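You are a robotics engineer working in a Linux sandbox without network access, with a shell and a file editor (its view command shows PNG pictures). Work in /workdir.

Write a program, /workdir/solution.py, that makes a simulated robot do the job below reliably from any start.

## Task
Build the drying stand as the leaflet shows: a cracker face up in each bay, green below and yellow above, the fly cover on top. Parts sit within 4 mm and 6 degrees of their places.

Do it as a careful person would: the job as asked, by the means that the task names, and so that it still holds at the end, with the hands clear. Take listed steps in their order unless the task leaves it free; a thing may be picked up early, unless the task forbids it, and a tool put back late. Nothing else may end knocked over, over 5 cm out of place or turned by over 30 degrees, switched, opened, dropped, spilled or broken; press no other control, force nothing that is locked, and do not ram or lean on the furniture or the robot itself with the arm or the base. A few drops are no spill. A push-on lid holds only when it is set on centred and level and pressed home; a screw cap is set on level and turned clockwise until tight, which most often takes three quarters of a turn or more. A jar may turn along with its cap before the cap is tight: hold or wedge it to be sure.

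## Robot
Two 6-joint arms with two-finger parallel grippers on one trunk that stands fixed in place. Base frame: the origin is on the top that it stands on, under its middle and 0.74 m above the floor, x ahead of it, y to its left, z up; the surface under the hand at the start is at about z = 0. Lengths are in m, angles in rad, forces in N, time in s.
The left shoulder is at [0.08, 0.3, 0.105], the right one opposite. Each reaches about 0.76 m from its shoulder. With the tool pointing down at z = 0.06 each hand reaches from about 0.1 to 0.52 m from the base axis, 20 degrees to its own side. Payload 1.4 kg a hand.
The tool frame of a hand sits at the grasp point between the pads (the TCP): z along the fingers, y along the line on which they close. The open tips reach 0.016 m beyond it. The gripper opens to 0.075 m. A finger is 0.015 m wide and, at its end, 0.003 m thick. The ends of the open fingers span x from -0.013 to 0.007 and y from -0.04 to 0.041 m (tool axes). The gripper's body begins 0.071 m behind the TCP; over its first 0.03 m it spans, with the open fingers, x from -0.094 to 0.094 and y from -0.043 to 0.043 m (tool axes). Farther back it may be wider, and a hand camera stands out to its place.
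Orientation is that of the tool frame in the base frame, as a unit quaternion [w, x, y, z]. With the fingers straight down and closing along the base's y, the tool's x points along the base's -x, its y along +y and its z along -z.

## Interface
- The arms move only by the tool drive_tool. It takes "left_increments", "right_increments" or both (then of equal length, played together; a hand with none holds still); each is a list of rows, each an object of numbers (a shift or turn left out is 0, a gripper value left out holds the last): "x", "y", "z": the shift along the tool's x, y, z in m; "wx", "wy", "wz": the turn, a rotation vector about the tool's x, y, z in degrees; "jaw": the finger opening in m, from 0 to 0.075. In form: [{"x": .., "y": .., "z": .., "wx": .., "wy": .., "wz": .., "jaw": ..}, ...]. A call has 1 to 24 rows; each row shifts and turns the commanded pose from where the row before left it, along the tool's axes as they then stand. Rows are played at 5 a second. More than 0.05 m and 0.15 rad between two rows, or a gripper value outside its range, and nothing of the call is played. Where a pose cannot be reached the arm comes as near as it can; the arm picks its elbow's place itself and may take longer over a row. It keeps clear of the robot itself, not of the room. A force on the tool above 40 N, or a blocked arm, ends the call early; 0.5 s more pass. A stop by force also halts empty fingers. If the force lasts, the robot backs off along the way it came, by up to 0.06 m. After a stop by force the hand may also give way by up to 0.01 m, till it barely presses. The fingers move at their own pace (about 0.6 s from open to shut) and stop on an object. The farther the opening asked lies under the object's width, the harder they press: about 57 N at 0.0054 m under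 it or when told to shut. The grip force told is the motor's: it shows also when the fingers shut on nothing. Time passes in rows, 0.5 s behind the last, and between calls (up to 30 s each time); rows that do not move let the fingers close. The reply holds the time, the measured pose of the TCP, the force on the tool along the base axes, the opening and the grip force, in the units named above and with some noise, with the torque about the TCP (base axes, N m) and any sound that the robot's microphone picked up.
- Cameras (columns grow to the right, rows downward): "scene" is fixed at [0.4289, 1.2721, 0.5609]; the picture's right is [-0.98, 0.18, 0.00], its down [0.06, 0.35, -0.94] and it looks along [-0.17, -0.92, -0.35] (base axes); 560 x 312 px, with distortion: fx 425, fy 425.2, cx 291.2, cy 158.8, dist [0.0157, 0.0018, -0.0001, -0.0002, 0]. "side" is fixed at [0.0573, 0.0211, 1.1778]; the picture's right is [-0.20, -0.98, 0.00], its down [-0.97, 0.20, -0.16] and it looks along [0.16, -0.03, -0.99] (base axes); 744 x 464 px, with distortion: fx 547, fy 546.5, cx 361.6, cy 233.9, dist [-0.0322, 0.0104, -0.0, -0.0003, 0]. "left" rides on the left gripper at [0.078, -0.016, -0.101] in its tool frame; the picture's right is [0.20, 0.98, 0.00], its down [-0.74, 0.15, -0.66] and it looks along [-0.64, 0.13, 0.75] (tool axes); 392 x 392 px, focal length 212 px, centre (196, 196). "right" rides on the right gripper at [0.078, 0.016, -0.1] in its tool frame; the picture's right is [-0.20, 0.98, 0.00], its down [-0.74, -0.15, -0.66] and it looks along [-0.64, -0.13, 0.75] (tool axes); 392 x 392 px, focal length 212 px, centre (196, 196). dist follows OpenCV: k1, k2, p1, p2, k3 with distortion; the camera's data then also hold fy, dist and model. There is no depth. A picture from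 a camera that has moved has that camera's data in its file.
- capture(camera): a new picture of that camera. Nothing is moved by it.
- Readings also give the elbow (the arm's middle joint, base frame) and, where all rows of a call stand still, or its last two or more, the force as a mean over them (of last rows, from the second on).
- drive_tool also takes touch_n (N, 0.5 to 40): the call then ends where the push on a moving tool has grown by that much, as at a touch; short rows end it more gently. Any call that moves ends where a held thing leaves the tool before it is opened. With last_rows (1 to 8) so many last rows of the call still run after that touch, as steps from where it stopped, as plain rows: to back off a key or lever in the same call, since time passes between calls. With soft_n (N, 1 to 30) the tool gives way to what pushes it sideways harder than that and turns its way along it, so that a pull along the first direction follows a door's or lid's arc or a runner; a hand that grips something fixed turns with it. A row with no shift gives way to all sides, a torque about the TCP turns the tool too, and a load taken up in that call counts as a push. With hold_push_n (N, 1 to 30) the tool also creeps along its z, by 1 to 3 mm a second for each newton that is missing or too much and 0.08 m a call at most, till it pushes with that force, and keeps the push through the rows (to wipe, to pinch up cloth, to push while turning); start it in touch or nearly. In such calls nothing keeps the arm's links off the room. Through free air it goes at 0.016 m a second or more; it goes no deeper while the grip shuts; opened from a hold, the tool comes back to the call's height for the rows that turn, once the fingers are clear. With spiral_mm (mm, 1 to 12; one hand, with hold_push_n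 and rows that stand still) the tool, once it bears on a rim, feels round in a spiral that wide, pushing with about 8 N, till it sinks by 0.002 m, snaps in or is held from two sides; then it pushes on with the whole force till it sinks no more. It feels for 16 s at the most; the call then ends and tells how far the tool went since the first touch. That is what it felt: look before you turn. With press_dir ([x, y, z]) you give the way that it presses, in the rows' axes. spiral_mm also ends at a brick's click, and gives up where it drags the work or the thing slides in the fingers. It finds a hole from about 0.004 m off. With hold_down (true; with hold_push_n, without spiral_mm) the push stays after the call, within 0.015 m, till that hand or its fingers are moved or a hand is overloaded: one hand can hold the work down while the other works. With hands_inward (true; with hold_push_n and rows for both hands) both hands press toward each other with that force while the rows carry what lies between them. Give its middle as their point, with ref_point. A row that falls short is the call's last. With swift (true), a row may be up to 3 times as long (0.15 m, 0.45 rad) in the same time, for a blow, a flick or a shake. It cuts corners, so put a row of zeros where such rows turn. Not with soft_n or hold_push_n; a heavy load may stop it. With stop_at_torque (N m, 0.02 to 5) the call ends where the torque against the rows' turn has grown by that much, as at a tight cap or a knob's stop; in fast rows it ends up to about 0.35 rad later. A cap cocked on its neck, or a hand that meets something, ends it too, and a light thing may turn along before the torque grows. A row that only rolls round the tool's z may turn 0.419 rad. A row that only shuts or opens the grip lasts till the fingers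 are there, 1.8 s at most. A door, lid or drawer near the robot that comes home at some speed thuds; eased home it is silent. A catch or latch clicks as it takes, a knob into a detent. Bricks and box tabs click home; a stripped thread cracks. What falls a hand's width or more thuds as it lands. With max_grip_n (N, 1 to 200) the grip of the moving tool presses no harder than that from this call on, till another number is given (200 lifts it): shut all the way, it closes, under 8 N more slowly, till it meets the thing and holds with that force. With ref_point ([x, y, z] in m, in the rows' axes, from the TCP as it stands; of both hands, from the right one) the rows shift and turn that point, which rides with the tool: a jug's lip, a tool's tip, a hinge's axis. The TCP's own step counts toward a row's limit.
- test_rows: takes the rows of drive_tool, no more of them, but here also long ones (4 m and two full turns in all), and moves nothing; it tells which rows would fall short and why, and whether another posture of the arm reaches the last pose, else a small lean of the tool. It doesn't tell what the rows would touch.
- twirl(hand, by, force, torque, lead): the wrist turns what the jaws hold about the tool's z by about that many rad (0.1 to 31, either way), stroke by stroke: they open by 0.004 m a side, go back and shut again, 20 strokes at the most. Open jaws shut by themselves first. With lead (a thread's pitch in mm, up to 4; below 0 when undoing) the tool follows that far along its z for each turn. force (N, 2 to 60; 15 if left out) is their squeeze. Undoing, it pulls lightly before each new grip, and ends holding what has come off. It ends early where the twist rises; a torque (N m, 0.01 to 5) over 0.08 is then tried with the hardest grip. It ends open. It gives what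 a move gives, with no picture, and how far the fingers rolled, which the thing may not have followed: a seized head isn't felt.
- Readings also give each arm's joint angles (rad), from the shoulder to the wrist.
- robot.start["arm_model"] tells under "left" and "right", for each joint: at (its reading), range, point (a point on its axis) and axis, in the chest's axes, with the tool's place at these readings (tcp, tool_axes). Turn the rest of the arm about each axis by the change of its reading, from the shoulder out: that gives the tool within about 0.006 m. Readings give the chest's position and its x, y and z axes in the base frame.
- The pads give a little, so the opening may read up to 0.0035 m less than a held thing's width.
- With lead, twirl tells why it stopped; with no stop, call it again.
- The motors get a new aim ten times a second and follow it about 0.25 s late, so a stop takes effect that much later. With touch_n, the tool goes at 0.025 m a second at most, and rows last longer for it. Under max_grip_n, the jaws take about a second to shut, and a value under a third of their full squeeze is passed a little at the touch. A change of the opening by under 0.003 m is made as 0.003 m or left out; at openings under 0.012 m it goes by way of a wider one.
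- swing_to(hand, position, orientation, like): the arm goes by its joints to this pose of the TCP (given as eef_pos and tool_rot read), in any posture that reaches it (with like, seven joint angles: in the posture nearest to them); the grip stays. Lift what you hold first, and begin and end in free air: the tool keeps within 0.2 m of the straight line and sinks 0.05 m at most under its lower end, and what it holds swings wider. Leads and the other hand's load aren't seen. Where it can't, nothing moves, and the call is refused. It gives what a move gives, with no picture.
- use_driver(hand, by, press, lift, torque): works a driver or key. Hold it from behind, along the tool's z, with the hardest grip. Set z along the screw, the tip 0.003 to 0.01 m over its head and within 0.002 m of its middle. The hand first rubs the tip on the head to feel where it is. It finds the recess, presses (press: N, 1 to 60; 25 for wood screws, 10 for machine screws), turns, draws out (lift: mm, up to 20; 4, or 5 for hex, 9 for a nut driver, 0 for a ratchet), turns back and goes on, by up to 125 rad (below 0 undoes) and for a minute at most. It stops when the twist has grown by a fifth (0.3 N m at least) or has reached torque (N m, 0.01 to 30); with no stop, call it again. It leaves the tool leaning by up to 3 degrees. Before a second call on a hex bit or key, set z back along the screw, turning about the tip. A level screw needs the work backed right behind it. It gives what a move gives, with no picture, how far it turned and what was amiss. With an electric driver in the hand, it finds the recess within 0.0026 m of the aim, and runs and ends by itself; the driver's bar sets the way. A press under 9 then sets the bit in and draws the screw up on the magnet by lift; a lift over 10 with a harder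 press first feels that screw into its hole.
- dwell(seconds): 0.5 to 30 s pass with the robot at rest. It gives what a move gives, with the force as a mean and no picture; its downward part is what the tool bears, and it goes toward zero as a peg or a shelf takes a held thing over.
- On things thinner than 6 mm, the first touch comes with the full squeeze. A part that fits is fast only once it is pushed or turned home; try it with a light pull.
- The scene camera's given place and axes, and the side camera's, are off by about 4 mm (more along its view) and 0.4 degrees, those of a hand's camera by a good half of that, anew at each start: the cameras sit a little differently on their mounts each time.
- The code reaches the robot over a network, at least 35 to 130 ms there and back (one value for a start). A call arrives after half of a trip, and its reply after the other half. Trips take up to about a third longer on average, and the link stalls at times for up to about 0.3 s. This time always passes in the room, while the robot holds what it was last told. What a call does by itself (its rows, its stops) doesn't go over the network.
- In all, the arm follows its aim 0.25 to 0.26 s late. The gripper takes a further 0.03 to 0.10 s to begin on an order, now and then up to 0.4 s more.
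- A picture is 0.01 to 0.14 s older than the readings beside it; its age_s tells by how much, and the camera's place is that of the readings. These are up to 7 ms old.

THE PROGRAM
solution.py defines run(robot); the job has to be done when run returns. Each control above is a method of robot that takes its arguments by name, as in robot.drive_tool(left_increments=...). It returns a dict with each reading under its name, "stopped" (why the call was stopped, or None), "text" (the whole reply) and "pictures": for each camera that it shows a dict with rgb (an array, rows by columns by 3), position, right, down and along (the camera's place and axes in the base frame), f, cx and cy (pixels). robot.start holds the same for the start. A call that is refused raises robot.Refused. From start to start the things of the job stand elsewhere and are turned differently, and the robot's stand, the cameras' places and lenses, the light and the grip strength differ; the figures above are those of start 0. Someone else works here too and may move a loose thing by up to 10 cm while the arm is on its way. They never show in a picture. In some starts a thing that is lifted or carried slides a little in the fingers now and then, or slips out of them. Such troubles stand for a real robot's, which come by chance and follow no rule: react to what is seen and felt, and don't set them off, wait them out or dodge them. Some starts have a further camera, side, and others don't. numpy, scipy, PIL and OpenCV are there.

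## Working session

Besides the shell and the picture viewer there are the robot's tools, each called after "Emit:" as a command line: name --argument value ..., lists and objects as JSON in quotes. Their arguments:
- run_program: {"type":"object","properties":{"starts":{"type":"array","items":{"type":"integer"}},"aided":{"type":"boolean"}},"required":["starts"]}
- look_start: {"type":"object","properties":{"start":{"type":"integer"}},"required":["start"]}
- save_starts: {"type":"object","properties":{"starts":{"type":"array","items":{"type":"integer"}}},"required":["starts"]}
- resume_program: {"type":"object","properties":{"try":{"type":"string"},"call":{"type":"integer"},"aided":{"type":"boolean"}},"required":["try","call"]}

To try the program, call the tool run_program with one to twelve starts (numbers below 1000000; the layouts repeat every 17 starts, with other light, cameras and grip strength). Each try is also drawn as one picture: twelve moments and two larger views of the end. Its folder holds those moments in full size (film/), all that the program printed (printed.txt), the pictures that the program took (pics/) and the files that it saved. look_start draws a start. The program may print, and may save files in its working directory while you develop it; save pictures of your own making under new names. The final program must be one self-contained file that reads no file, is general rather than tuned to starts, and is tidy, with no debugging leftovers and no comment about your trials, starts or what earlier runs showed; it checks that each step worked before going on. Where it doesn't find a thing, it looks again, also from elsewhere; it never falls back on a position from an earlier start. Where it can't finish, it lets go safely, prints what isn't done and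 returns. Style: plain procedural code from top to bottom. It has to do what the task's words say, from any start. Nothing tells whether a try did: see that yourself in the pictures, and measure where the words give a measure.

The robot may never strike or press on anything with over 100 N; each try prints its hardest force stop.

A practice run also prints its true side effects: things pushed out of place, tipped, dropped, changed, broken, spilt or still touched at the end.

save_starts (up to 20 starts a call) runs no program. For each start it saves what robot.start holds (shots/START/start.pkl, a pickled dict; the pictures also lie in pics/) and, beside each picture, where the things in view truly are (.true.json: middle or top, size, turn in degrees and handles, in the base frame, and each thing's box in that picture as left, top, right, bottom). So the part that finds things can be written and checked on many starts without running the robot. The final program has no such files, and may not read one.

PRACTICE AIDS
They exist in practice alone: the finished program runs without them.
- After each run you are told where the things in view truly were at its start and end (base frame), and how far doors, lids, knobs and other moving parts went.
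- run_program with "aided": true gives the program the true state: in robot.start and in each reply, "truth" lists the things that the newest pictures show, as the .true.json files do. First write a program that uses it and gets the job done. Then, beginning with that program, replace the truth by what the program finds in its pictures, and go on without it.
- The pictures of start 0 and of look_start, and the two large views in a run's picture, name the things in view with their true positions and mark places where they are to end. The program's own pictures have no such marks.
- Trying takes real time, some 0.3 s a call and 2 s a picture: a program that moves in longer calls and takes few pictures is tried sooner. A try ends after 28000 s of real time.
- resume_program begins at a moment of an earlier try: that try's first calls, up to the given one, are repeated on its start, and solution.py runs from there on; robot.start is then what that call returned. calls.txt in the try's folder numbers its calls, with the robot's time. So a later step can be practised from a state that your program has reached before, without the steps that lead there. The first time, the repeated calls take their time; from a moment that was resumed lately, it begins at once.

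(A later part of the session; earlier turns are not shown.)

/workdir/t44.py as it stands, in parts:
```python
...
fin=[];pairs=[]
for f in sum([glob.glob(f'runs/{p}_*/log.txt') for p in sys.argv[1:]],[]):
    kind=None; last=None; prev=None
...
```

Emit:
run_program --starts '[58,62,55,64,65,66,67,68,69,70,71,72]' --aided true

```text
start 58: the program ran to its end; ended at 1073 s after 766 calls; force stops 0; side effects: none; picture: runs/017_start58/film.png
truly, at the start (base frame, m): drying stand base middle [0.325, 0.048, 0.014], turned -92.0 degrees; bamboo post middle [0.228, 0.143, 0.069], turned -90.0 degrees; bamboo post middle [0.228, 0.088, 0.069], turned -90.0 degrees; bamboo post middle [0.228, 0.033, 0.069], turned -90.0 degrees; bamboo post middle [0.228, -0.022, 0.069], turned -90.0 degrees; purple net frame middle [0.338, -0.176, 0.008], turned -5.0 degrees; small green cracker middle [0.548, 0.359, 0.006], turned -169.0 degrees; small green cracker middle [0.149, 0.208, 0.006], turned -151.0 degrees; small green cracker middle [0.453, 0.339, 0.014], turned 33.0 degrees; red net frame middle [0.342, -0.378, 0.008], turned -32.0 degrees; small yellow cracker middle [0.144, 0.084, 0.006], turned -35.0 degrees; small yellow cracker middle [0.371, 0.325, 0.014], turned -7.0 degrees; small yellow cracker middle [0.49, 0.239, 0.011], turned 87.0 degrees; white fly cover middle [0.481, 0.038, 0.026], turned -92.0 degrees; cracker board middle [0.368, 0.328, 0.004], turned -86.0 degrees; pink cracker sleeve middle [0.411, 0.493, 0.063], turned -90.0 degrees
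truly, at the end (base frame, m): drying stand base middle [0.325, 0.048, 0.014], turned -92.0 degrees; bamboo post middle [0.359, 0.177, 0.072], turned -62.0 degrees; bamboo post middle [0.291, -0.082, 0.072], turned -122.0 degrees; bamboo post middle [0.301, 0.179, 0.072], turned -17.0 degrees; bamboo post middle [0.349, -0.085, 0.072], turned -107.0 degrees; purple net frame middle [0.324, 0.047, 0.064], turned -92.0 degrees; small green cracker middle [0.322, -0.03, 0.066], turned 70.0 degrees; small green cracker middle [0.326, 0.047, 0.066], turned 163.0 degrees; small green cracker middle [0.327, 0.125, 0.066], turned -103.0 degrees; red net frame middle [0.326, 0.048, 0.12], turned 88.0 degrees; small yellow cracker middle [0.325, 0.048, 0.122], turned 53.0 degrees; small yellow cracker middle [0.33, 0.126, 0.122], turned -69.0 degrees; small yellow cracker middle [0.323, -0.031, 0.122], turned 114.0 degrees; white fly cover middle [0.328, 0.048, 0.154], turned -92.0 degrees; cracker board middle [0.368, 0.328, 0.004], turned -86.0 degrees; pink cracker sleeve middle [0.411, 0.493, 0.063], turned -90.0 degrees
The drying stand is built.
real 1296 s, cpu 161 s, 289 looks

start 62: the program ran to its end; ended at 1198 s after 816 calls; force stops 0; side effects: none; picture: runs/017_start62/film.png
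truly, at the start (base frame, m): drying stand base middle [0.35, 0.04, 0.014], turned -90.0 degrees; bamboo post middle [0.184, 0.122, 0.069], turned -88.0 degrees; bamboo post middle [0.186, 0.067, 0.069], turned -88.0 degrees; bamboo post middle [0.188, 0.013, 0.069], turned -88.0 degrees; bamboo post middle [0.19, -0.042, 0.069], turned -88.0 degrees; purple net frame middle [0.362, -0.193, 0.008], turned 11.0 degrees; small green cracker middle [0.17, 0.365, 0.01], turned 167.0 degrees; small green cracker middle [0.277, 0.414, 0.014], turned -95.0 degrees; small green cracker middle [0.521, 0.326, 0.006], turned 107.0 degrees; red net frame middle [0.403, -0.382, 0.008], turned 158.0 degrees; small yellow cracker middle [0.188, 0.276, 0.011], turned 44.0 degrees; small yellow cracker middle [0.404, 0.421, 0.014], turned 95.0 degrees; small yellow cracker middle [0.425, 0.277, 0.014], turned -155.0 degrees; white fly cover middle [0.48, 0.053, 0.026], turned -92.0 degrees; cracker board middle [0.322, 0.339, 0.004], turned -79.0 degrees; pink cracker sleeve middle [0.411, 0.493, 0.063], turned -90.0 degrees
truly, at the end (base frame, m): drying stand base middle [0.35, 0.04, 0.014], turned -90.0 degrees; bamboo post middle [0.379, 0.172, 0.072], turned -60.0 degrees; bamboo post middle [0.321, 0.171, 0.072], turned -60.0 degrees; bamboo post middle [0.321, -0.091, 0.072], turned 180.0 degrees; bamboo post middle [0.379, -0.091, 0.072], turned -136.0 degrees; purple net frame middle [0.351, 0.041, 0.064], turned 90.0 degrees; small green cracker middle [0.35, 0.119, 0.066], turned -9.0 degrees; small green cracker middle [0.351, 0.041, 0.066], turned 129.0 degrees; small green cracker middle [0.351, -0.036, 0.066], turned -28.0 degrees; red net frame middle [0.35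, 0.041, 0.12], turned -90.0 degrees; small yellow cracker middle [0.35, 0.118, 0.122], turned -122.0 degrees; small yellow cracker middle [0.35, 0.041, 0.122], turned -40.0 degrees; small yellow cracker middle [0.35, -0.037, 0.122], turned -143.0 degrees; white fly cover middle [0.351, 0.04, 0.154], turned -90.0 degrees; cracker board middle [0.322, 0.339, 0.004], turned -79.0 degrees; pink cracker sleeve middle [0.411, 0.493, 0.063], turned -90.0 degrees
The right arm did not get where it was sent: stopped in row 5 (right hand): the held thing left the tool; the commanded pose is now the measured one
The drying stand is built.
real 1394 s, cpu 182 s, 311 looks

start 55: the program ran to its end; ended at 1130 s after 808 calls; force stops 0; side effects: none; picture: runs/017_start55/film.png
truly, at the start (base frame, m): drying stand base middle [0.345, -0.049, 0.014], turned -89.0 degrees; bamboo post middle [0.234, 0.018, 0.069], turned -105.0 degrees; bamboo post middle [0.22, -0.035, 0.069], turned -105.0 degrees; bamboo post middle [0.206, -0.088, 0.069], turned -105.0 degrees; bamboo post middle [0.191, -0.142, 0.069], turned -105.0 degrees; purple net frame middle [0.289, -0.282, 0.008], turned -9.0 degrees; small green cracker middle [0.247, 0.29, 0.013], turned -82.0 degrees; small green cracker middle [0.355, 0.258, 0.014], turned -14.0 degrees; small green cracker middle [0.445, 0.309, 0.014], turned -130.0 degrees; red net frame middle [0.478, -0.479, 0.008], turned 29.0 degrees; small yellow cracker middle [0.107, 0.104, 0.006], turned -173.0 degrees; small yellow cracker middle [0.363, 0.172, 0.014], turned 16.0 degrees; small yellow cracker middle [0.461, 0.154, 0.014], turned -102.0 degrees; white fly cover middle [0.478, -0.04, 0.026], turned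 -90.0 degrees; pink cracker sleeve middle [0.411, 0.393, 0.063], turned -90.0 degrees; cracker board middle [0.359, 0.215, 0.004], turned -84.0 degrees
truly, at the end (base frame, m): drying stand base middle [0.345, -0.049, 0.014], turned -89.0 degrees; bamboo post middle [0.371, 0.082, 0.072], turned -88.0 degrees; bamboo post middle [0.319, -0.181, 0.072], turned -119.0 degrees; bamboo post middle [0.313, 0.081, 0.072], turned -73.0 degrees; bamboo post middle [0.377, -0.18, 0.072], turned -133.0 degrees; purple net frame middle [0.344, -0.05, 0.064], turned 91.0 degrees; small green cracker middle [0.346, -0.051, 0.066], turned -71.0 degrees; small green cracker middle [0.342, 0.027, 0.066], turned -178.0 degrees; small green cracker middle [0.346, -0.127, 0.066], turned 66.0 degrees; red net frame middle [0.345, -0.05, 0.12], turned 91.0 degrees; small yellow cracker middle [0.348, -0.128, 0.122], turned 82.0 degrees; small yellow cracker middle [0.346, 0.029, 0.122], turned 62.0 degrees; small yellow cracker middle [0.346, -0.05, 0.122], turned -85.0 degrees; white fly cover middle [0.346, -0.049, 0.154], turned -89.0 degrees; pink cracker sleeve middle [0.411, 0.393, 0.063], turned -90.0 degrees; blue tin top middle [0.283, 0.434, 0.026], turned -90.0 degrees
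The right arm did not get where it was sent: stopped in row 7 (right hand): the held thing left the tool; the commanded pose is now the measured one
The drying stand is built.
real 1343 s, cpu 178 s, 314 looks

start 64: the program ran to its end; ended at 950 s after 677 calls; force stops 0; side effects: none; picture: runs/017_start64/film.png
truly, at the start (base frame, m): drying stand base middle [0.276, 0.126, 0.014], turned -89.0 degrees; bamboo post middle [0.164, 0.16, 0.069], turned -86.0 degrees; bamboo post middle [0.169, 0.105, 0.069], turned -86.0 degrees; bamboo post middle [0.173, 0.05, 0.069], turned -86.0 degrees; bamboo post middle [0.177, -0.004, 0.069], turned -86.0 degrees; purple net frame middle [0.296, -0.102, 0.008], turned -3.0 degrees; small green cracker middle [0.139, 0.415, 0.006], turned -31.0 degrees; small green cracker middle [0.32, 0.432, 0.014], turned -22.0 degrees; small green cracker middle [0.227, 0.433, 0.014], turned -14.0 degrees; red net frame middle [0.277, -0.298, 0.008], turned -162.0 degrees; small yellow cracker middle [0.447, 0.406, 0.013], turned 5.0 degrees; small yellow cracker middle [0.031, 0.142, 0.006], turned -17.0 degrees; small yellow cracker middle [0.41, 0.292, 0.012], turned -108.0 degrees; white fly cover middle [0.416, 0.092, 0.026], turned -92.0 degrees; cracker board middle [0.319, 0.389, 0.004], turned -92.0 degrees; pink cracker sleeve middle [0.361, 0.543, 0.063], turned -90.0 degrees
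truly, at the end (base frame, m): drying stand base middle [0.276, 0.126, 0.014], turned -89.0 degrees; bamboo post middle [0.304, 0.257, 0.072], turned -44.0 degrees; bamboo post middle [0.245, 0.257, 0.072], turned -30.0 degrees; bamboo post middle [0.248, -0.005, 0.072], turned -89.0 degrees; bamboo post middle [0.306, -0.004, 0.072], turned -74.0 degrees; purple net frame middle [0.276, 0.126, 0.064], turned -89.0 degrees; small green cracker middle [0.278, 0.049, 0.066], turned 14.0 degrees; small green cracker middle [0.274, 0.204, 0.066], turned -81.0 degrees; small green cracker middle [0.275, 0.126, 0.066], turned -149.0 degrees; red net frame middle [0.276, 0.126, 0.12], turned -89.0 degrees; small yellow cracker middle [0.276, 0.126, 0.122], turned -83.0 degrees; small yellow cracker middle [0.276, 0.204, 0.122], turned 89.0 degrees; small yellow cracker middle [0.278, 0.048, 0.122], turned -61.0 degrees; white fly cover middle [0.278, 0.126, 0.154], turned -89.0 degrees; cracker board middle [0.319, 0.389, 0.004], turned -92.0 degrees; pink cracker sleeve middle [0.361, 0.543, 0.063], turned -90.0 degrees
The drying stand is built.
real 1174 s, cpu 164 s, 274 looks

start 65: the program ran to its end; ended at 996 s after 704 calls; force stops 0; side effects: none; picture: runs/017_start65/film.png
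truly, at the start (base frame, m): drying stand base middle [0.356, -0.024, 0.014], turned -90.0 degrees; bamboo post middle [0.245, 0.031, 0.069], turned -96.0 degrees; bamboo post middle [0.239, -0.023, 0.069], turned -96.0 degrees; bamboo post middle [0.233, -0.078, 0.069], turned -96.0 degrees; bamboo post middle [0.227, -0.133, 0.069], turned -96.0 degrees; purple net frame middle [0.32, -0.299, 0.008], turned 6.0 degrees; small green cracker middle [0.227, 0.28, 0.013], turned -134.0 degrees; small green cracker middle [0.163, 0.122, 0.006], turned -25.0 degrees; small green cracker middle [0.558, 0.296, 0.006], turned -35.0 degrees; red net frame middle [0.362, -0.493, 0.008], turned 163.0 degrees; small yellow cracker middle [0.152, -0.047, 0.006], turned 125.0 degrees; small yellow cracker middle [0.356, 0.179, 0.014], turned 10.0 degrees; small yellow cracker middle [0.403, 0.266, 0.014], turned 48.0 degrees; white fly cover middle [0.478, -0.04, 0.026], turned -90.0 degrees; pink cracker sleeve middle [0.411, 0.393, 0.063], turned -90.0 degrees; cracker board middle [0.356, 0.222, 0.004], turned -90.0 degrees
truly, at the end (base frame, m): drying stand base middle [0.356, -0.024, 0.014], turned -90.0 degrees; bamboo post middle [0.385, 0.107, 0.072], turned -75.0 degrees; bamboo post middle [0.385, -0.155, 0.072], turned -135.0 degrees; bamboo post middle [0.327, 0.107, 0.072], turned 0.0 degrees; bamboo post middle [0.327, -0.155, 0.072], turned -105.0 degrees; purple net frame middle [0.356, -0.024, 0.064], turned 90.0 degrees; small green cracker middle [0.356, 0.053, 0.066], turned -165.0 degrees; small green cracker middle [0.357, -0.102, 0.066], turned -71.0 degrees; small green cracker middle [0.356, -0.024, 0.066], turned -96.0 degrees; red net frame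 middle [0.355, -0.023, 0.12], turned -90.0 degrees; small yellow cracker middle [0.358, -0.101, 0.122], turned 17.0 degrees; small yellow cracker middle [0.358, 0.054, 0.122], turned 55.0 degrees; small yellow cracker middle [0.358, -0.024, 0.122], turned -27.0 degrees; white fly cover middle [0.357, -0.023, 0.154], turned -90.0 degrees; pink cracker sleeve middle [0.411, 0.393, 0.063], turned -90.0 degrees; blue tin top middle [0.283, 0.434, 0.026], turned -90.0 degrees
The right arm did not get where it was sent: stopped in row 5 (right hand): the held thing left the tool; the commanded pose is now the measured one
The drying stand is built.
real 1226 s, cpu 168 s, 278 looks

start 66: the program ran to its end; ended at 993 s after 706 calls; force stops 0; side effects: none; picture: runs/017_start66/film.png
truly, at the start (base frame, m): drying stand base middle [0.332, -0.152, 0.014], turned -90.0 degrees; bamboo post middle [0.229, -0.111, 0.069], turned -113.0 degrees; bamboo post middle [0.208, -0.161, 0.069], turned -113.0 degrees; bamboo post middle [0.187, -0.212, 0.069], turned -113.0 degrees; bamboo post middle [0.165, -0.263, 0.069], turned -112.0 degrees; purple net frame middle [0.322, -0.368, 0.008], turned -179.0 degrees; small green cracker middle [0.351, 0.159, 0.014], turned -96.0 degrees; small green cracker middle [0.064, 0.127, 0.006], turned -118.0 degrees; small green cracker middle [0.451, 0.216, 0.012], turned -93.0 degrees; red net frame middle [0.439, -0.588, 0.008], turned 45.0 degrees; small yellow cracker middle [0.271, 0.079, 0.014], turned -60.0 degrees; small yellow cracker middle [0.538, 0.125, 0.006], turned 62.0 degrees; small yellow cracker middle [0.082, -0.096, 0.006], turned 104.0 degrees; white fly cover middle [0.465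, -0.134, 0.026], turned -94.0 degrees; pink cracker sleeve middle [0.411, 0.293, 0.063], turned -90.0 degrees; green cracker sleeve middle [0.411, 0.375, 0.063], turned -90.0 degrees
truly, at the end (base frame, m): drying stand base middle [0.332, -0.152, 0.014], turned -90.0 degrees; bamboo post middle [0.36, -0.021, 0.072], turned -90.0 degrees; bamboo post middle [0.361, -0.283, 0.072], turned -105.0 degrees; bamboo post middle [0.302, -0.021, 0.072], turned -14.0 degrees; bamboo post middle [0.303, -0.283, 0.072], turned -104.0 degrees; purple net frame middle [0.333, -0.151, 0.064], turned -90.0 degrees; small green cracker middle [0.332, -0.151, 0.066], turned -111.0 degrees; small green cracker middle [0.333, -0.229, 0.066], turned -146.0 degrees; small green cracker middle [0.331, -0.074, 0.066], turned -153.0 degrees; red net frame middle [0.331, -0.151, 0.12], turned 90.0 degrees; small yellow cracker middle [0.331, -0.074, 0.122], turned -15.0 degrees; small yellow cracker middle [0.332, -0.152, 0.122], turned 32.0 degrees; small yellow cracker middle [0.332, -0.229, 0.122], turned 14.0 degrees; white fly cover middle [0.333, -0.152, 0.154], turned -90.0 degrees; pink cracker sleeve middle [0.411, 0.293, 0.063], turned -90.0 degrees; blue tin top middle [0.283, 0.334, 0.026], turned -90.0 degrees
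The drying stand is built.
real 1161 s, cpu 140 s, 272 looks

start 67: the program ran to its end; ended at 1089 s after 750 calls; force stops 0; side effects: none; picture: runs/017_start67/film.png
truly, at the start (base frame, m): drying stand base middle [0.352, 0.054, 0.014], turned -92.0 degrees; bamboo post middle [0.25, 0.171, 0.069], turned -92.0 degrees; bamboo post middle [0.248, 0.116, 0.069], turned -92.0 degrees; bamboo post middle [0.247, 0.061, 0.069], turned -92.0 degrees; bamboo post middle [0.245, 0.006, 0.069], turned -92.0 degrees; purple net frame middle [0.372, -0.169, 0.008], turned -4.0 degrees; small green cracker middle [0.199, 0.376, 0.014], turned 143.0 degrees; small green cracker middle [0.317, 0.389, 0.014], turned -25.0 degrees; small green cracker middle [0.537, 0.393, 0.006], turned -8.0 degrees; red net frame middle [0.29, -0.328, 0.008], turned -15.0 degrees; small yellow cracker middle [0.116, 0.064, 0.006], turned -98.0 degrees; small yellow cracker middle [0.28, 0.305, 0.014], turned -13.0 degrees; small yellow cracker middle [0.394, 0.296, 0.014], turned 75.0 degrees; white fly cover middle [0.479, 0.029, 0.026], turned -89.0 degrees; cracker board middle [0.314, 0.346, 0.004], turned -95.0 degrees; pink cracker sleeve middle [0.411, 0.493, 0.063], turned -90.0 degrees
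truly, at the end (base frame, m): drying stand base middle [0.352, 0.054, 0.014], turned -92.0 degrees; bamboo post middle [0.385, 0.185, 0.072], turned -62.0 degrees; bamboo post middle [0.319, -0.076, 0.072], turned -152.0 degrees; bamboo post middle [0.327, 0.186, 0.072], turned -17.0 degrees; bamboo post middle [0.377, -0.077, 0.072], turned -122.0 degrees; purple net frame middle [0.352, 0.054, 0.064], turned 88.0 degrees; small green cracker middle [0.353, 0.054, 0.066], turned 126.0 degrees; small green cracker middle [0.355, 0.131, 0.066], turned -87.0 degrees; red net frame middle [0.352, 0.055, 0.12], turned 88.0 degrees; small yellow cracker middle [0.35, -0.023, 0.122], turned -175.0 degrees; small yellow cracker middle [0.356, 0.133, 0.122], turned -41.0 degrees; small yellow cracker middle [0.352, 0.055, 0.122], turned 13.0 degrees; white fly cover middle [0.354, 0.053, 0.154], turned -91.0 degrees; cracker board middle [0.314, 0.346, 0.004], turned -95.0 degrees; pink cracker sleeve middle [0.411, 0.493, 0.063], turned -90.0 degrees; blue tin top middle [0.283, 0.534, 0.026], turned -90.0 degrees
The drying stand is built.
real 1290 s, cpu 159 s, 287 looks

start 68: the program ran to its end; ended at 1106 s after 732 calls; force stops 0; side effects: none; picture: runs/017_start68/film.png
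truly, at the start (base frame, m): drying stand base middle [0.327, 0.075, 0.014], turned -88.0 degrees; bamboo post middle [0.229, 0.156, 0.069], turned -91.0 degrees; bamboo post middle [0.228, 0.101, 0.069], turned -91.0 degrees; bamboo post middle [0.227, 0.046, 0.069], turned -91.0 degrees; bamboo post middle [0.226, -0.009, 0.069], turned -91.0 degrees; purple net frame middle [0.363, -0.169, 0.008], turned -3.0 degrees; small green cracker middle [0.242, 0.401, 0.012], turned -59.0 degrees; small green cracker middle [0.148, 0.231, 0.006], turned 118.0 degrees; small green cracker middle [0.502, 0.386, 0.013], turned 159.0 degrees; red net frame middle [0.383, -0.375, 0.008], turned 146.0 degrees; small yellow cracker middle [0.27, 0.32, 0.014], turned 174.0 degrees; small yellow cracker middle [0.108, 0.08, 0.006], turned 12.0 degrees; small yellow cracker middle [0.483, 0.237, 0.012], turned 117.0 degrees; white fly cover middle [0.465, 0.049, 0.026], turned 90.0 degrees; cracker board middle [0.37, 0.343, 0.004], turned -96.0 degrees; pink cracker sleeve middle [0.411, 0.493, 0.063], turned -90.0 degrees
truly, at the end (base frame, m): drying stand base middle [0.327, 0.075, 0.014], turned -88.0 degrees; bamboo post middle [0.351, 0.207, 0.072], turned -58.0 degrees; bamboo post middle [0.293, 0.204, 0.072], turned -73.0 degrees; bamboo post middle [0.303, -0.058, 0.072], turned -177.0 degrees; bamboo post middle [0.361, -0.055, 0.072], turned -118.0 degrees; purple net frame middle [0.326, 0.075, 0.064], turned 92.0 degrees; small green cracker middle [0.327, 0.075, 0.066], turned 174.0 degrees; small green cracker middle [0.325, 0.151, 0.066], turned 31.0 degrees; red net frame middle [0.328, 0.075, 0.12], turned -88.0 degrees; small yellow cracker middle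 [0.324, 0.152, 0.122], turned -169.0 degrees; small yellow cracker middle [0.328, 0.075, 0.122], turned 103.0 degrees; small yellow cracker middle [0.33, -0.004, 0.122], turned 153.0 degrees; white fly cover middle [0.328, 0.075, 0.154], turned 91.0 degrees; cracker board middle [0.37, 0.343, 0.004], turned -96.0 degrees; pink cracker sleeve middle [0.411, 0.493, 0.063], turned -90.0 degrees; blue tin top middle [0.283, 0.534, 0.026], turned -90.0 degrees
The drying stand is built.
real 1377 s, cpu 200 s, 276 looks

start 69: the program ran to its end; ended at 1075 s after 800 calls; force stops 0; side effects: none; picture: runs/017_start69/film.png
truly, at the start (base frame, m): drying stand base middle [0.331, -0.044, 0.014], turned -91.0 degrees; bamboo post middle [0.193, 0.031, 0.069], turned -85.0 degrees; bamboo post middle [0.198, -0.024, 0.069], turned -85.0 degrees; bamboo post middle [0.203, -0.078, 0.069], turned -85.0 degrees; bamboo post middle [0.209, -0.133, 0.069], turned -85.0 degrees; purple net frame middle [0.375, -0.266, 0.008], turned 1.0 degrees; small green cracker middle [0.239, 0.282, 0.014], turned 105.0 degrees; small green cracker middle [0.119, 0.108, 0.006], turned 103.0 degrees; small green cracker middle [0.577, 0.282, 0.006], turned 35.0 degrees; red net frame middle [0.428, -0.48, 0.008], turned -136.0 degrees; small yellow cracker middle [0.348, 0.276, 0.014], turned -36.0 degrees; small yellow cracker middle [0.365, 0.184, 0.014], turned 14.0 degrees; small yellow cracker middle [0.457, 0.13, 0.011], turned -158.0 degrees; white fly cover middle [0.478, -0.04, 0.026], turned -90.0 degrees; pink cracker sleeve middle [0.411, 0.393, 0.063], turned -90.0 degrees; cracker board middle [0.362, 0.227, 0.004], turned -86.0 degrees
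truly, at the end (base frame, m): drying stand base middle [0.331, -0.044, 0.014], turned -91.0 degrees; bamboo post middle [0.363, 0.086, 0.072], turned -47.0 degrees; bamboo post middle [0.305, 0.087, 0.072], turned -1.0 degrees; bamboo post middle [0.299, -0.175, 0.072], turned -106.0 degrees; bamboo post middle [0.357, -0.176, 0.072], turned -106.0 degrees; purple net frame middle [0.332, -0.044, 0.064], turned 89.0 degrees; small green cracker middle [0.334, 0.033, 0.066], turned 44.0 degrees; small green cracker middle [0.331, -0.122, 0.066], turned 72.0 degrees; small green cracker middle [0.332, -0.044, 0.066], turned -41.0 degrees; red net frame middle [0.332, -0.044, 0.12], turned -91.0 degrees; small yellow cracker middle [0.332, -0.044, 0.122], turned -112.0 degrees; small yellow cracker middle [0.336, 0.033, 0.122], turned -47.0 degrees; small yellow cracker middle [0.331, -0.123, 0.122], turned -118.0 degrees; white fly cover middle [0.332, -0.043, 0.154], turned -91.0 degrees; pink cracker sleeve middle [0.411, 0.393, 0.063], turned -90.0 degrees; blue tin top middle [0.283, 0.434, 0.026], turned -90.0 degrees
The drying stand is built.
real 1259 s, cpu 150 s, 304 looks

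start 70: the program ran to its end; ended at 1052 s after 720 calls; force stops 0; side effects: none; picture: runs/017_start70/film.png
truly, at the start (base frame, m): drying stand base middle [0.286, -0.19, 0.014], turned -90.0 degrees; bamboo post middle [0.142, -0.094, 0.069], turned -92.0 degrees; bamboo post middle [0.14, -0.149, 0.069], turned -92.0 degrees; bamboo post middle [0.138, -0.204, 0.069], turned -92.0 degrees; bamboo post middle [0.137, -0.259, 0.069], turned -92.0 degrees; purple net frame middle [0.139, -0.462, 0.008], turned 16.0 degrees; small green cracker middle [0.241, 0.165, 0.012], turned 4.0 degrees; small green cracker middle [0.219, 0.049, 0.014], turned -4.0 degrees; small green cracker middle [0.502, 0.084, 0.006], turned 91.0 degrees; red net frame middle [0.34, -0.644, 0.008], turned 2.0 degrees; small yellow cracker middle [0.114, 0.01, 0.006], turned -155.0 degrees; small yellow cracker middle [0.077, 0.126, 0.006], turned -178.0 degrees; small yellow cracker middle [0.402, -0.023, 0.013], turned 114.0 degrees; white fly cover middle [0.431, -0.195, 0.026], turned -90.0 degrees; green cracker sleeve middle [0.361, 0.325, 0.063], turned -90.0 degrees; green cracker sleeve middle [0.443, 0.325, 0.063], turned -90.0 degrees
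truly, at the end (base frame, m): drying stand base middle [0.286, -0.19, 0.014], turned -90.0 degrees; bamboo post middle [0.315, -0.321, 0.072], turned -150.0 degrees; bamboo post middle [0.316, -0.059, 0.072], turned -60.0 degrees; bamboo post middle [0.257, -0.321, 0.072], turned 165.0 degrees; bamboo post middle [0.257, -0.059, 0.072], turned -90.0 degrees; purple net frame middle [0.286, -0.19, 0.064], turned -90.0 degrees; small green cracker middle [0.286, -0.113, 0.066], turned -37.0 degrees; small green cracker middle [0.286, -0.269, 0.066], turned -4.0 degrees; red net frame middle [0.287, -0.189, 0.12], turned 90.0 degrees; small yellow cracker middle [0.287, -0.19, 0.122], turned 160.0 degrees; small yellow cracker middle [0.287, -0.268, 0.122], turned 122.0 degrees; small yellow cracker middle [0.287, -0.111, 0.122], turned 56.0 degrees; white fly cover middle [0.287, -0.19, 0.154], turned -90.0 degrees; green cracker sleeve middle [0.361, 0.325, 0.063], turned -90.0 degrees; pink cracker sleeve middle [0.361, 0.243, 0.063], turned -90.0 degrees; blue tin top middle [0.233, 0.284, 0.026], turned -90.0 degrees
The drying stand is built.
real 1235 s, cpu 142 s, 285 looks

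start 71: the program ran to its end; ended at 1048 s after 762 calls; force stops 0; side effects: none; picture: runs/017_start71/film.png
truly, at the start (base frame, m): drying stand base middle [0.333, -0.149, 0.014], turned -94.0 degrees; bamboo post middle [0.192, -0.081, 0.069], turned -82.0 degrees; bamboo post middle [0.2, -0.135, 0.069], turned -82.0 degrees; bamboo post middle [0.208, -0.19, 0.069], turned -82.0 degrees; bamboo post middle [0.215, -0.244, 0.069], turned -82.0 degrees; purple net frame middle [0.346, -0.369, 0.008], turned 1.0 degrees; small green cracker middle [0.082, 0.158, 0.006], turned -120.0 degrees; small green cracker middle [0.364, 0.2, 0.014], turned 163.0 degrees; small green cracker middle [0.518, 0.207, 0.012], turned -73.0 degrees; red net frame middle [0.396, -0.541, 0.008], turned 165.0 degrees; small yellow cracker middle [0.277, 0.057, 0.014], turned -104.0 degrees; small yellow cracker middle [0.11, -0.014, 0.006], turned -84.0 degrees; small yellow cracker middle [0.487, 0.053, 0.014], turned -107.0 degrees; white fly cover middle [0.478, -0.14, 0.026], turned -90.0 degrees; pink cracker sleeve middle [0.411, 0.293, 0.063], turned -90.0 degrees; green cracker sleeve middle [0.411, 0.375, 0.063], turned -90.0 degrees
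truly, at the end (base frame, m): drying stand base middle [0.333, -0.149, 0.014], turned -94.0 degrees; bamboo post middle [0.372, -0.021, 0.072], turned -49.0 degrees; bamboo post middle [0.314, -0.016, 0.072], turned -4.0 degrees; bamboo post middle [0.294, -0.278, 0.072], turned -124.0 degrees; bamboo post middle [0.352, -0.282, 0.072], turned -94.0 degrees; purple net frame middle [0.332, -0.148, 0.064], turned 86.0 degrees; small green cracker middle [0.327, -0.226, 0.066], turned -139.0 degrees; small green cracker middle [0.332, -0.149, 0.066], turned 52.0 degrees; small green cracker middle [0.338, -0.07, 0.066], turned -120.0 degrees; red net frame middle [0.332, -0.149, 0.12], turned -94.0 degrees; small yellow cracker middle [0.333, -0.149, 0.122], turned -124.0 degrees; small yellow cracker middle [0.329, -0.226, 0.122], turned 151.0 degrees; small yellow cracker middle [0.338, -0.071, 0.122], turned -111.0 degrees; white fly cover middle [0.334, -0.149, 0.154], turned -94.0 degrees; pink cracker sleeve middle [0.411, 0.293, 0.063], turned -90.0 degrees; blue tin top middle [0.283, 0.334, 0.026], turned -90.0 degrees
The drying stand is built.
real 1275 s, cpu 167 s, 287 looks

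start 72: the program ran to its end; ended at 1173 s after 786 calls; force stops 0; side effects: none; picture: runs/017_start72/film.png
truly, at the start (base frame, m): drying stand base middle [0.345, -0.049, 0.014], turned -89.0 degrees; bamboo post middle [0.234, 0.018, 0.069], turned -105.0 degrees; bamboo post middle [0.22, -0.035, 0.069], turned -105.0 degrees; bamboo post middle [0.206, -0.088, 0.069], turned -105.0 degrees; bamboo post middle [0.191, -0.142, 0.069], turned -105.0 degrees; purple net frame middle [0.289, -0.282, 0.008], turned -9.0 degrees; small green cracker middle [0.247, 0.29, 0.013], turned -82.0 degrees; small green cracker middle [0.355, 0.258, 0.014], turned -14.0 degrees; small green cracker middle [0.445, 0.309, 0.014], turned -130.0 degrees; red net frame middle [0.478, -0.479, 0.008], turned 29.0 degrees; small yellow cracker middle [0.107, 0.104, 0.006], turned -173.0 degrees; small yellow cracker middle [0.363, 0.172, 0.014], turned 16.0 degrees; small yellow cracker middle [0.461, 0.154, 0.014], turned -102.0 degrees; white fly cover middle [0.478, -0.04, 0.026], turned -90.0 degrees; pink cracker sleeve middle [0.411, 0.393, 0.063], turned -90.0 degrees; cracker board middle [0.359, 0.215, 0.004], turned -84.0 degrees
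truly, at the end (base frame, m): drying stand base middle [0.345, -0.049, 0.014], turned -89.0 degrees; bamboo post middle [0.371, 0.082, 0.072], turned -89.0 degrees; bamboo post middle [0.319, -0.181, 0.072], turned -119.0 degrees; bamboo post middle [0.313, 0.081, 0.072], turned -73.0 degrees; bamboo post middle [0.377, -0.18, 0.072], turned -134.0 degrees; purple net frame middle [0.345, -0.049, 0.064], turned 91.0 degrees; small green cracker middle [0.345, -0.049, 0.066], turned 154.0 degrees; small green cracker middle [0.343, 0.029, 0.066], turned 167.0 degrees; small green cracker middle [0.347, -0.127, 0.066], turned 65.0 degrees; red net frame middle [0.345, -0.049, 0.12], turned 91.0 degrees; small yellow cracker middle [0.347, -0.127, 0.122], turned 113.0 degrees; small yellow cracker middle [0.345, 0.028, 0.122], turned 61.0 degrees; small yellow cracker middle [0.345, -0.049, 0.122], turned -85.0 degrees; white fly cover middle [0.346, -0.05, 0.154], turned -89.0 degrees; pink cracker sleeve middle [0.411, 0.393, 0.063], turned -90.0 degrees; blue tin top middle [0.283, 0.434, 0.026], turned -90.0 degrees
The drying stand is built.
real 1378 s, cpu 180 s, 304 looks
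```

```bash
cd /workdir && python3 t40.py 017; grep -E "GONE|STOPPED|FAILED|>> search|OFF|MOVED|SHAKY|DWELL|SOUND|-> False" runs/017_*/log.txt | grep -v "look_for board" | sed 's/runs\/017_start//; s/\/log.txt//' | cut -c1-230
```

```text
017_start55 ('green', -1) [ 2.  -1.7] | 017_start58 ('cover', 0) [-0.1  3. ] | 017_start62 ('green', 1) [-2.  1.] | 017_start64 ('cover', 0) [0. 2.] | 017_start65 ('yellow', 1) [-1.  2.] | 017_start66 ('purple', 0) [-1.  1.] | 017_start67 ('cover', 0) [0.9 2. ] | 017_start68 ('green', -1) [2.  0.7] | 017_start69 ('yellow', -1) [0.9 3.7] | 017_start70 ('green', 0) [0. 2.] | 017_start71 ('yellow', 1) [-0.9  1.4] | 017_start72 ('yellow', -1) [1.  1.3] | 
purple 12 mean [-0.08 -0.09] sd [0.63 0.76] top [1.  1.4 1.4 1.4 1.4 1.4]
red 12 mean [-0.33  0.08] sd [0.63 0.76] top [1.  1.  1.  1.4 1.4 1.4]
green 36 mean [0.11 0.25] sd [0.9  0.85] top [1.9 2.  2.1 2.2 2.2 2.6]
yellow 36 mean [-0.03  0.83] sd [0.69 0.95] top [2.  2.  2.2 2.3 2.4 3.8]
cover 12 mean [-0.01  1.33] sd [0.57 0.63] top [1.4 1.4 1.4 2.  2.2 3. ]
55:390 t523 in_place green 2 (-4.7,0.0,-0.0) (0.4,0.1) doubt0 truth[0.347, -0.123, 0.066] err(-0.9,0.9,0.1) tilt 0.1/0 OFF
55:553 t738 STOPPED stopped in row 7 (right hand): the held thing left the tool; the commanded pose is now the measured one
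55:553 t738 << travel r(0.8,0.2,1.3,1.4,-0.2,-0.8) -> False cpu0.6
55:553 t738 << leave red right on base (341,-47,112) -> False cpu0.6
55:553 t738 >> search red
55:560 t760 << look_for red -> False cpu1.0
55:566 t783 << look_for red -> False cpu1.0
55:566 t783 << go_to_view left -> False cpu0.3
58:650 t882 >> search yellow 2
62:271 t389 STOPPED stopped in row 5 (right hand): the held thing left the tool; the commanded pose is now the measured one
62:271 t389 << travel r(0.9,0.5,1.0,1.4,-0.3,-0.6) -> False cpu0.3
62:271 t389 << leave purple right on base (348,42,56) -> False cpu0.3
62:271 t389 >> search purple
62:278 t408 << look_for purple -> False cpu0.9
64:440 t593 << take red right lean-22 jaw26 room45 q(0.1,-0.4,2.5,0.6,-0.1,-0.1) wary1 -> False cpu0.3
65:646 t900 STOPPED stopped in row 5 (right hand): the held thing left the tool; the commanded pose is now the measured one
65:646 t900   glide r by (0.0,0.0,44.4) err (1.4,0.5,-18.2) (0.07,-0.43,0.10) F (-1,-0,-0) jaw 0.0 FAILED
65:646 t900 << take cover right lean-38 jaw48 room45 q(0.4,0.7,1.2,1.0,-0.6,-1.0) wary1 -> False cpu1.5
65:646 t900 >> search cover
66:597 t823 DWELL
68:254 t385 SHAKY left
68:262 t393 SHAKY left
68:367 t531 << take green 0 left lean-15 jaw68 room45 q(-0.6,-0.6,2.6,1.0,-0.2,-0.9) wary1 -> False cpu0.3
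68:672 t998 exam GONE 257l cover 97/0.30 d(-0.0,-0.0,0.0) r(0.0,0.0,-0.0) truth[0.465, 0.049, 0.026] err(-0.7,-0.0,0.0) tilt 0.0/0 yaw-0.5 low cover 97/0.30
68:673 t999 << take cover left lean-30 jaw48 room45 q(-0.5,0.6,1.3,0.9,0.4,0.7) wary1 -> False cpu0.2
68:673 t999 >> search cover
69:440 t570 in_place green 1 (-2.0,-1.7,0.2) (-0.0,0.0) doubt0 truth[0.334, -0.047, 0.066] err(-1.3,0.8,0.2) tilt 0.1/0 OFF
70:362 t516 << go_to_view right -> False cpu0.4
70:436 t628 in_place green 0 (2.2,2.1,0.1) (-0.3,-0.1) doubt0 truth[0.288, -0.192, 0.066] err(-0.2,-0.2,0.2) tilt 0.1/0 OFF
70:436 t628 in_place green 0 (2.2,2.1,0.1) (-0.3,-0.1) doubt0 truth[0.288, -0.192, 0.066] err(-0.2,-0.2,0.2) tilt 0.1/0 OFF
70:436 t628 in_place green 0 (2.2,2.1,0.1) (-0.3,-0.1) doubt0 truth[0.288, -0.192, 0.066] err(-0.2,-0.2,0.2) tilt 0.1/0 OFF
72:399 t575 in_place green 2 (-2.3,0.3,0.0) (-0.1,-0.0) doubt0 truth[0.347, -0.124, 0.066] err(-0.7,-0.4,0.0) tilt 0.1/0 OFF
```

```bash
cd /workdir && python3 t40.py 015 016 017 | tail -5; grep -nE "yellow|>> inspect|<< inspect|look " runs/017_start69/log.txt | grep -vE "glide|set_jaw" | cut -c1-220 | tail -75
```

```text
purple 34 mean [-0.09  0.08] sd [0.56 0.66] top [1.4 1.4 1.4 1.4 1.4 1.4]
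red 34 mean [-0.32  0.  ] sd [0.58 0.73] top [1.4 1.4 1.4 1.4 1.4 1.4]
green 103 mean [0.2  0.52] sd [0.94 1.5 ] top [ 2.3  2.6  2.6  2.7  3.2 13.1]
yellow 102 mean [-0.16  0.64] sd [0.77 0.86] top [2.2 2.3 2.4 2.8 3.  3.8]
cover 34 mean [0.03 0.94] sd [0.71 0.8 ] top [2.2 2.2 2.2 2.2 2.2 3. ]
621:589 t750 >> inspect ['red']
625:592 t759 look 233l red 340/0.92 d(-0.4,-0.2,-0.0) r(0.0,0.0,-0.1) truth[0.332, -0.044, 0.12] err(-1.3,-0.2,-0.0) tilt 0.2/0 yaw0.1
629:596 t771 look 234r red 244/0.94 d(0.1,0.0,0.0) r(0.0,0.0,-0.0) truth[0.332, -0.044, 0.12] err(-1.2,-0.1,-0.0) tilt 0.2/0 yaw0.1
630:596 t771 << inspect ['red'] -> None cpu1.6
632:596 t771 >> install ['yellow 0', 'yellow 1', 'yellow 2']
633:596 t771 << plan_move  -> ('yellow 0 left jaw75 room45 cost0.8 q(-0.3,0.6,1.5,0.9,0.5,1.2)', False) cpu2.1
634:596 t771 >> take yellow 0 left lean-38 jaw75 room45 q(-0.3,0.6,1.5,0.9,0.5,1.2) wary1
638:600 t782 exam 235l yellow 0 69/0.93 d(0.3,1.0,0.2) r(-0.1,-0.0,-0.0) truth[0.457, 0.13, 0.011] err(-1.7,1.7,0.1) tilt 10.1/10
640:602 t784 exam 236l yellow 0 70/0.85 d(-0.0,0.1,0.0) r(-0.1,0.0,0.0) truth[0.457, 0.13, 0.011] err(-1.7,1.8,0.2) tilt 10.0/10
645:607 t788 exam 237l yellow 0 59/0.88 d(-0.0,0.1,0.0) r(-0.1,-0.0,-0.0) truth[0.457, 0.13, 0.011] err(-1.7,1.9,0.2) tilt 9.9/10 low yellow 1 21/0.38
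651:613 t794 exam 238l yellow 0 49/0.89 d(0.0,-0.0,0.0) r(0.0,-0.0,-0.0) truth[0.457, 0.13, 0.011] err(-1.7,1.9,0.2) tilt 10.0/10
655:617 t800 exam 239l yellow 0 44/0.80 d(-0.1,-0.2,-0.5) r(-0.0,0.0,-0.1) truth[0.457, 0.129, 0.057] err(-2.1,2.8,-0.1) tilt 10.0/10
656:617 t800 << take yellow 0 left lean-38 jaw75 room45 q(-0.3,0.6,1.5,0.9,0.5,1.2) wary1 -> True cpu3.3
657:617 t800 >> leave yellow 0 left on red (335,-121,116)
658:617 t800 << leaving_stance  -> yellow 0 left jaw62 room45 cost1.7 q(-1.0,0.5,1.3,0.8,-0.1,-0.1) cpu0.0
662:624 t816 exam 240r 241l yellow 0 46/0.94 54/0.93 d(0.7,-1.2,0.1) r(-0.1,0.0,-0.0) truth[0.331, -0.124, 0.166] err(-0.4,0.2,-0.5) tilt 0.5/0
664:627 t821 exam 242r 243l yellow 0 40/0.88 53/0.83 d(-0.1,-0.3,-0.0) r(-0.0,-0.1,-0.0) truth[0.33, -0.122, 0.145] err(-0.4,-0.1,-0.5) tilt 0.5/0
670:634 t829 exam 244r 245l yellow 0 37/0.90 53/0.93 d(-0.1,-0.0,0.2) r(-0.2,-0.1,0.0) truth[0.33, -0.123, 0.139] err(-0.5,0.2,-0.6) tilt 0.2/1
672:637 t830 exam 246r 247l yellow 0 36/0.92 54/0.90 d(-0.1,0.2,-0.1) r(0.1,0.1,0.1) truth[0.329, -0.122, 0.127] err(0.2,0.0,-0.5) tilt 0.6/1
675:641 t835 exam 248r 249l yellow 0 36/0.95 53/0.94 d(0.2,0.1,0.2) r(-0.1,-0.1,0.0) truth[0.331, -0.123, 0.122] err(-0.7,0.4,-0.1) tilt 0.3/1
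679:646 t840 exam 250r 251l yellow 0 44/0.98 73/0.82 d(-0.3,0.4,-0.1) r(-0.1,-0.1,-0.0) truth[0.331, -0.123, 0.122] err(-1.1,0.8,-0.4) tilt 0.1/0
680:646 t840 << leave yellow 0 left on red (335,-121,116) -> True cpu10.5
681:646 t840 in_place yellow 0 (-0.1,-0.2,-0.1) (-0.4,0.1) doubt0 truth[0.331, -0.123, 0.122] err(-1.1,0.8,-0.4) tilt 0.1/0 True
682:646 t840 << install ['yellow 0', 'yellow 1', 'yellow 2'] -> yellow 0 cpu15.9
683:646 t840 >> install ['yellow 1', 'yellow 2']
684:646 t840 << plan_move  -> ('yellow 2 left jaw75 room45 cost1.4 q(-0.1,-0.0,2.2,0.6,-0.2,-0.6)', False) cpu1.4
685:646 t840 >> take yellow 2 left lean-22 jaw75 room45 q(-0.1,-0.0,2.2,0.6,-0.2,-0.6) wary1
689:653 t857 exam 252l yellow 2 67/0.87 d(-0.5,0.7,-0.0) r(0.0,0.0,0.0) truth[0.348, 0.276, 0.014] err(-3.9,0.5,0.3) tilt 1.0/0
691:655 t859 exam 253l yellow 2 65/0.86 d(0.0,0.1,-0.0) r(-0.0,-0.0,-0.0) truth[0.348, 0.276, 0.014] err(-3.9,0.6,0.3) tilt 1.0/0
693:657 t860 exam 254l yellow 2 66/0.81 d(0.0,0.0,-0.0) r(-0.0,-0.0,-0.0) truth[0.348, 0.276, 0.014] err(-3.9,0.6,0.3) tilt 1.0/0
695:659 t862 exam 255l yellow 2 67/0.89 d(0.0,0.0,0.0) r(0.0,-0.1,-0.0) truth[0.348, 0.276, 0.014] err(-3.8,0.6,0.3) tilt 1.1/0
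699:663 t868 exam 256l yellow 2 55/0.80 d(-0.6,0.3,0.2) r(0.1,-0.1,0.0) truth[0.346, 0.276, 0.063] err(-4.0,0.6,1.3) tilt 0.9/0
700:663 t868 << take yellow 2 left lean-22 jaw75 room45 q(-0.1,-0.0,2.2,0.6,-0.2,-0.6) wary1 -> True cpu0.8
701:663 t868 >> leave yellow 2 left on red (337,-42,116)
702:663 t868 << leaving_stance  -> yellow 2 left jaw62 room45 cost2.1 q(-0.9,0.5,1.2,1.1,0.0,-0.0) cpu0.0
706:669 t882 exam 257r 258l yellow 2 35/0.84 63/0.88 d(0.0,1.0,0.8) r(0.1,-0.1,0.0) truth[0.335, -0.042, 0.171] err(-1.4,1.0,0.7) tilt 0.7/1
710:674 t889 exam 259r 260l yellow 2 28/0.92 64/0.86 d(-0.6,-0.4,-0.0) r(-0.1,0.1,0.0) truth[0.332, -0.046, 0.145] err(-1.7,0.9,0.5) tilt 0.2/1
714:679 t894 exam 261r 262l yellow 2 29/0.92 64/0.89 d(0.4,0.1,0.0) r(-0.1,-0.1,0.0) truth[0.333, -0.044, 0.139] err(-1.9,0.4,-0.2) tilt 0.3/1
719:685 t900 exam 263r 264l yellow 2 27/0.86 64/0.87 d(-0.2,-0.2,0.2) r(-0.1,-0.0,-0.1) truth[0.333, -0.045, 0.126] err(-1.2,0.6,0.2) tilt 0.3/1
721:688 t903 exam 265r 266l yellow 2 25/0.93 61/0.87 d(0.2,-0.0,-0.4) r(0.0,-0.1,-0.0) truth[0.332, -0.044, 0.122] err(-0.8,0.1,0.4) tilt 0.3/1
725:693 t910 exam 267r 268l yellow 2 42/0.93 73/0.93 d(-0.3,0.7,0.0) r(0.0,-0.0,-0.0) truth[0.332, -0.044, 0.122] err(-1.1,0.8,-0.0) tilt 0.0/0
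726:693 t910 << leave yellow 2 left on red (337,-42,116) -> True cpu10.8
727:693 t910 in_place yellow 2 (1.0,0.2,-0.0) (-0.3,0.0) doubt0 truth[0.332, -0.044, 0.122] err(-1.1,0.8,-0.0) tilt 0.0/0 True
728:693 t910 << install ['yellow 1', 'yellow 2'] -> yellow 2 cpu12.9
729:693 t910 >> install ['yellow 1']
730:693 t910 << plan_move  -> ('yellow 1 left jaw75 room45 cost1.5 q(-0.4,0.2,2.0,0.8,-0.1,-0.6)', False) cpu0.9
731:693 t910 >> take yellow 1 left lean-15 jaw75 room45 q(-0.4,0.2,2.0,0.8,-0.1,-0.6) wary1
735:700 t925 exam 269l yellow 1 59/0.92 d(-0.3,-0.1,0.0) r(0.0,-0.0,0.0) truth[0.365, 0.184, 0.014] err(-2.5,-0.0,0.4) tilt 1.5/0
737:702 t927 exam 270l yellow 1 63/0.89 d(-0.1,0.0,-0.0) r(0.0,0.0,0.0) truth[0.365, 0.184, 0.014] err(-2.6,-0.0,0.4) tilt 1.5/0
739:704 t928 exam 271l yellow 1 61/0.87 d(-0.1,0.0,-0.0) r(-0.0,-0.0,-0.0) truth[0.365, 0.184, 0.014] err(-2.7,0.0,0.4) tilt 1.5/0
743:708 t932 exam 272l yellow 1 52/0.73 d(-0.1,0.0,0.0) r(0.0,-0.0,0.0) truth[0.365, 0.184, 0.014] err(-2.8,0.0,0.4) tilt 1.5/0
747:712 t938 exam 273l yellow 1 49/0.61 d(-0.3,-0.6,-0.2) r(-0.1,0.0,-0.1) truth[0.364, 0.183, 0.063] err(-3.4,0.4,1.0) tilt 1.3/0
748:712 t938 << take yellow 1 left lean-15 jaw75 room45 q(-0.4,0.2,2.0,0.8,-0.1,-0.6) wary1 -> True cpu1.0
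749:712 t938 >> leave yellow 1 left on red (338,36,116)
750:712 t938 << leaving_stance  -> yellow 1 left jaw62 room45 cost2.1 q(-0.7,0.4,1.3,1.2,0.0,0.1) cpu0.0
754:718 t950 exam 274r 275l yellow 1 14/0.77 61/0.87 d(0.5,-0.3,0.7) r(-0.1,-0.2,-0.1) truth[0.334, 0.034, 0.167] err(-2.4,0.6,0.7) tilt 0.2/1
757:722 t956 exam 276r 277l yellow 1 16/0.92 58/0.92 d(-0.7,1.0,0.5) r(0.1,-0.2,0.0) truth[0.334, 0.034, 0.145] err(-2.5,0.7,0.9) tilt 0.5/2
760:726 t960 exam 278r 279l yellow 1 13/0.93 59/0.91 d(0.3,-0.1,0.0) r(-0.2,-0.1,0.0) truth[0.335, 0.033, 0.138] err(-2.6,0.4,0.6) tilt 0.4/1
762:729 t964 exam 280r 281l yellow 1 14/0.91 59/0.90 d(-0.2,0.0,-0.0) r(-0.0,-0.0,0.1) truth[0.334, 0.033, 0.128] err(-2.3,1.1,1.1) tilt 0.3/2
767:735 t970 exam 282r 283l yellow 1 15/0.87 58/0.89 d(0.2,0.1,0.1) r(-0.1,-0.3,0.0) truth[0.336, 0.033, 0.122] err(-2.9,0.7,0.9) tilt 0.5/0
771:740 t977 exam 284r 285l yellow 1 40/0.87 72/0.95 d(-0.0,0.1,0.0) r(0.0,-0.0,-0.0) truth[0.336, 0.033, 0.122] err(-2.9,0.8,0.3) tilt 0.0/0
772:740 t977 << leave yellow 1 left on red (338,36,116) -> True cpu12.5
773:740 t977 in_place yellow 1 (0.1,-0.7,0.0) (-0.3,0.1) doubt0 truth[0.336, 0.033, 0.122] err(-2.9,0.8,0.3) tilt 0.0/0 True
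774:740 t977 << install ['yellow 1'] -> yellow 1 cpu14.4
775:740 t977 >> inspect ['yellow 0', 'yellow 2', 'yellow 1']
779:743 t986 look 286l yellow 1 48/0.93 d(0.4,-0.6,0.0) r(0.0,0.0,0.0) truth[0.336, 0.033, 0.122] err(-2.5,0.2,0.3) tilt 0.0/0
783:746 t996 look 287r yellow 1 37/0.97 d(0.1,0.1,0.0) r(0.0,0.0,0.0) truth[0.336, 0.033, 0.122] err(-2.4,0.4,0.3) tilt 0.0/0
784:746 t996 << inspect ['yellow 0', 'yellow 2', 'yellow 1'] -> None cpu1.7
785:746 t996 in_place yellow 0 (-0.3,-0.8,-0.1) (-0.4,0.1) doubt0 truth[0.331, -0.123, 0.122] err(-0.3,0.3,-0.4) tilt 0.1/0 True
786:746 t996 in_place yellow 2 (0.2,-0.3,0.0) (-0.3,0.0) doubt0 truth[0.332, -0.044, 0.122] err(-0.6,-0.1,-0.0) tilt 0.0/0 True
787:746 t996 in_place yellow 1 (-0.3,-1.1,0.0) (-0.3,0.1) doubt0 truth[0.336, 0.033, 0.122] err(-2.4,0.4,0.3) tilt 0.0/0 True
837:793 t1053 >> inspect ['cover']
841:796 t1061 look 303l cover 184/0.79 d(-0.2,0.0,0.0) r(0.0,0.0,-0.1) truth[0.332, -0.043, 0.154] err(-1.2,-0.0,0.0) tilt 0.5/0 yaw0.2
845:799 t1070 look 304r cover 145/0.81 d(0.0,-0.1,-0.0) r(0.0,0.0,-0.0) truth[0.332, -0.043, 0.154] err(-1.2,-0.1,0.0) tilt 0.5/0 yaw0.2
846:799 t1070 << inspect ['cover'] -> None cpu1.6
```

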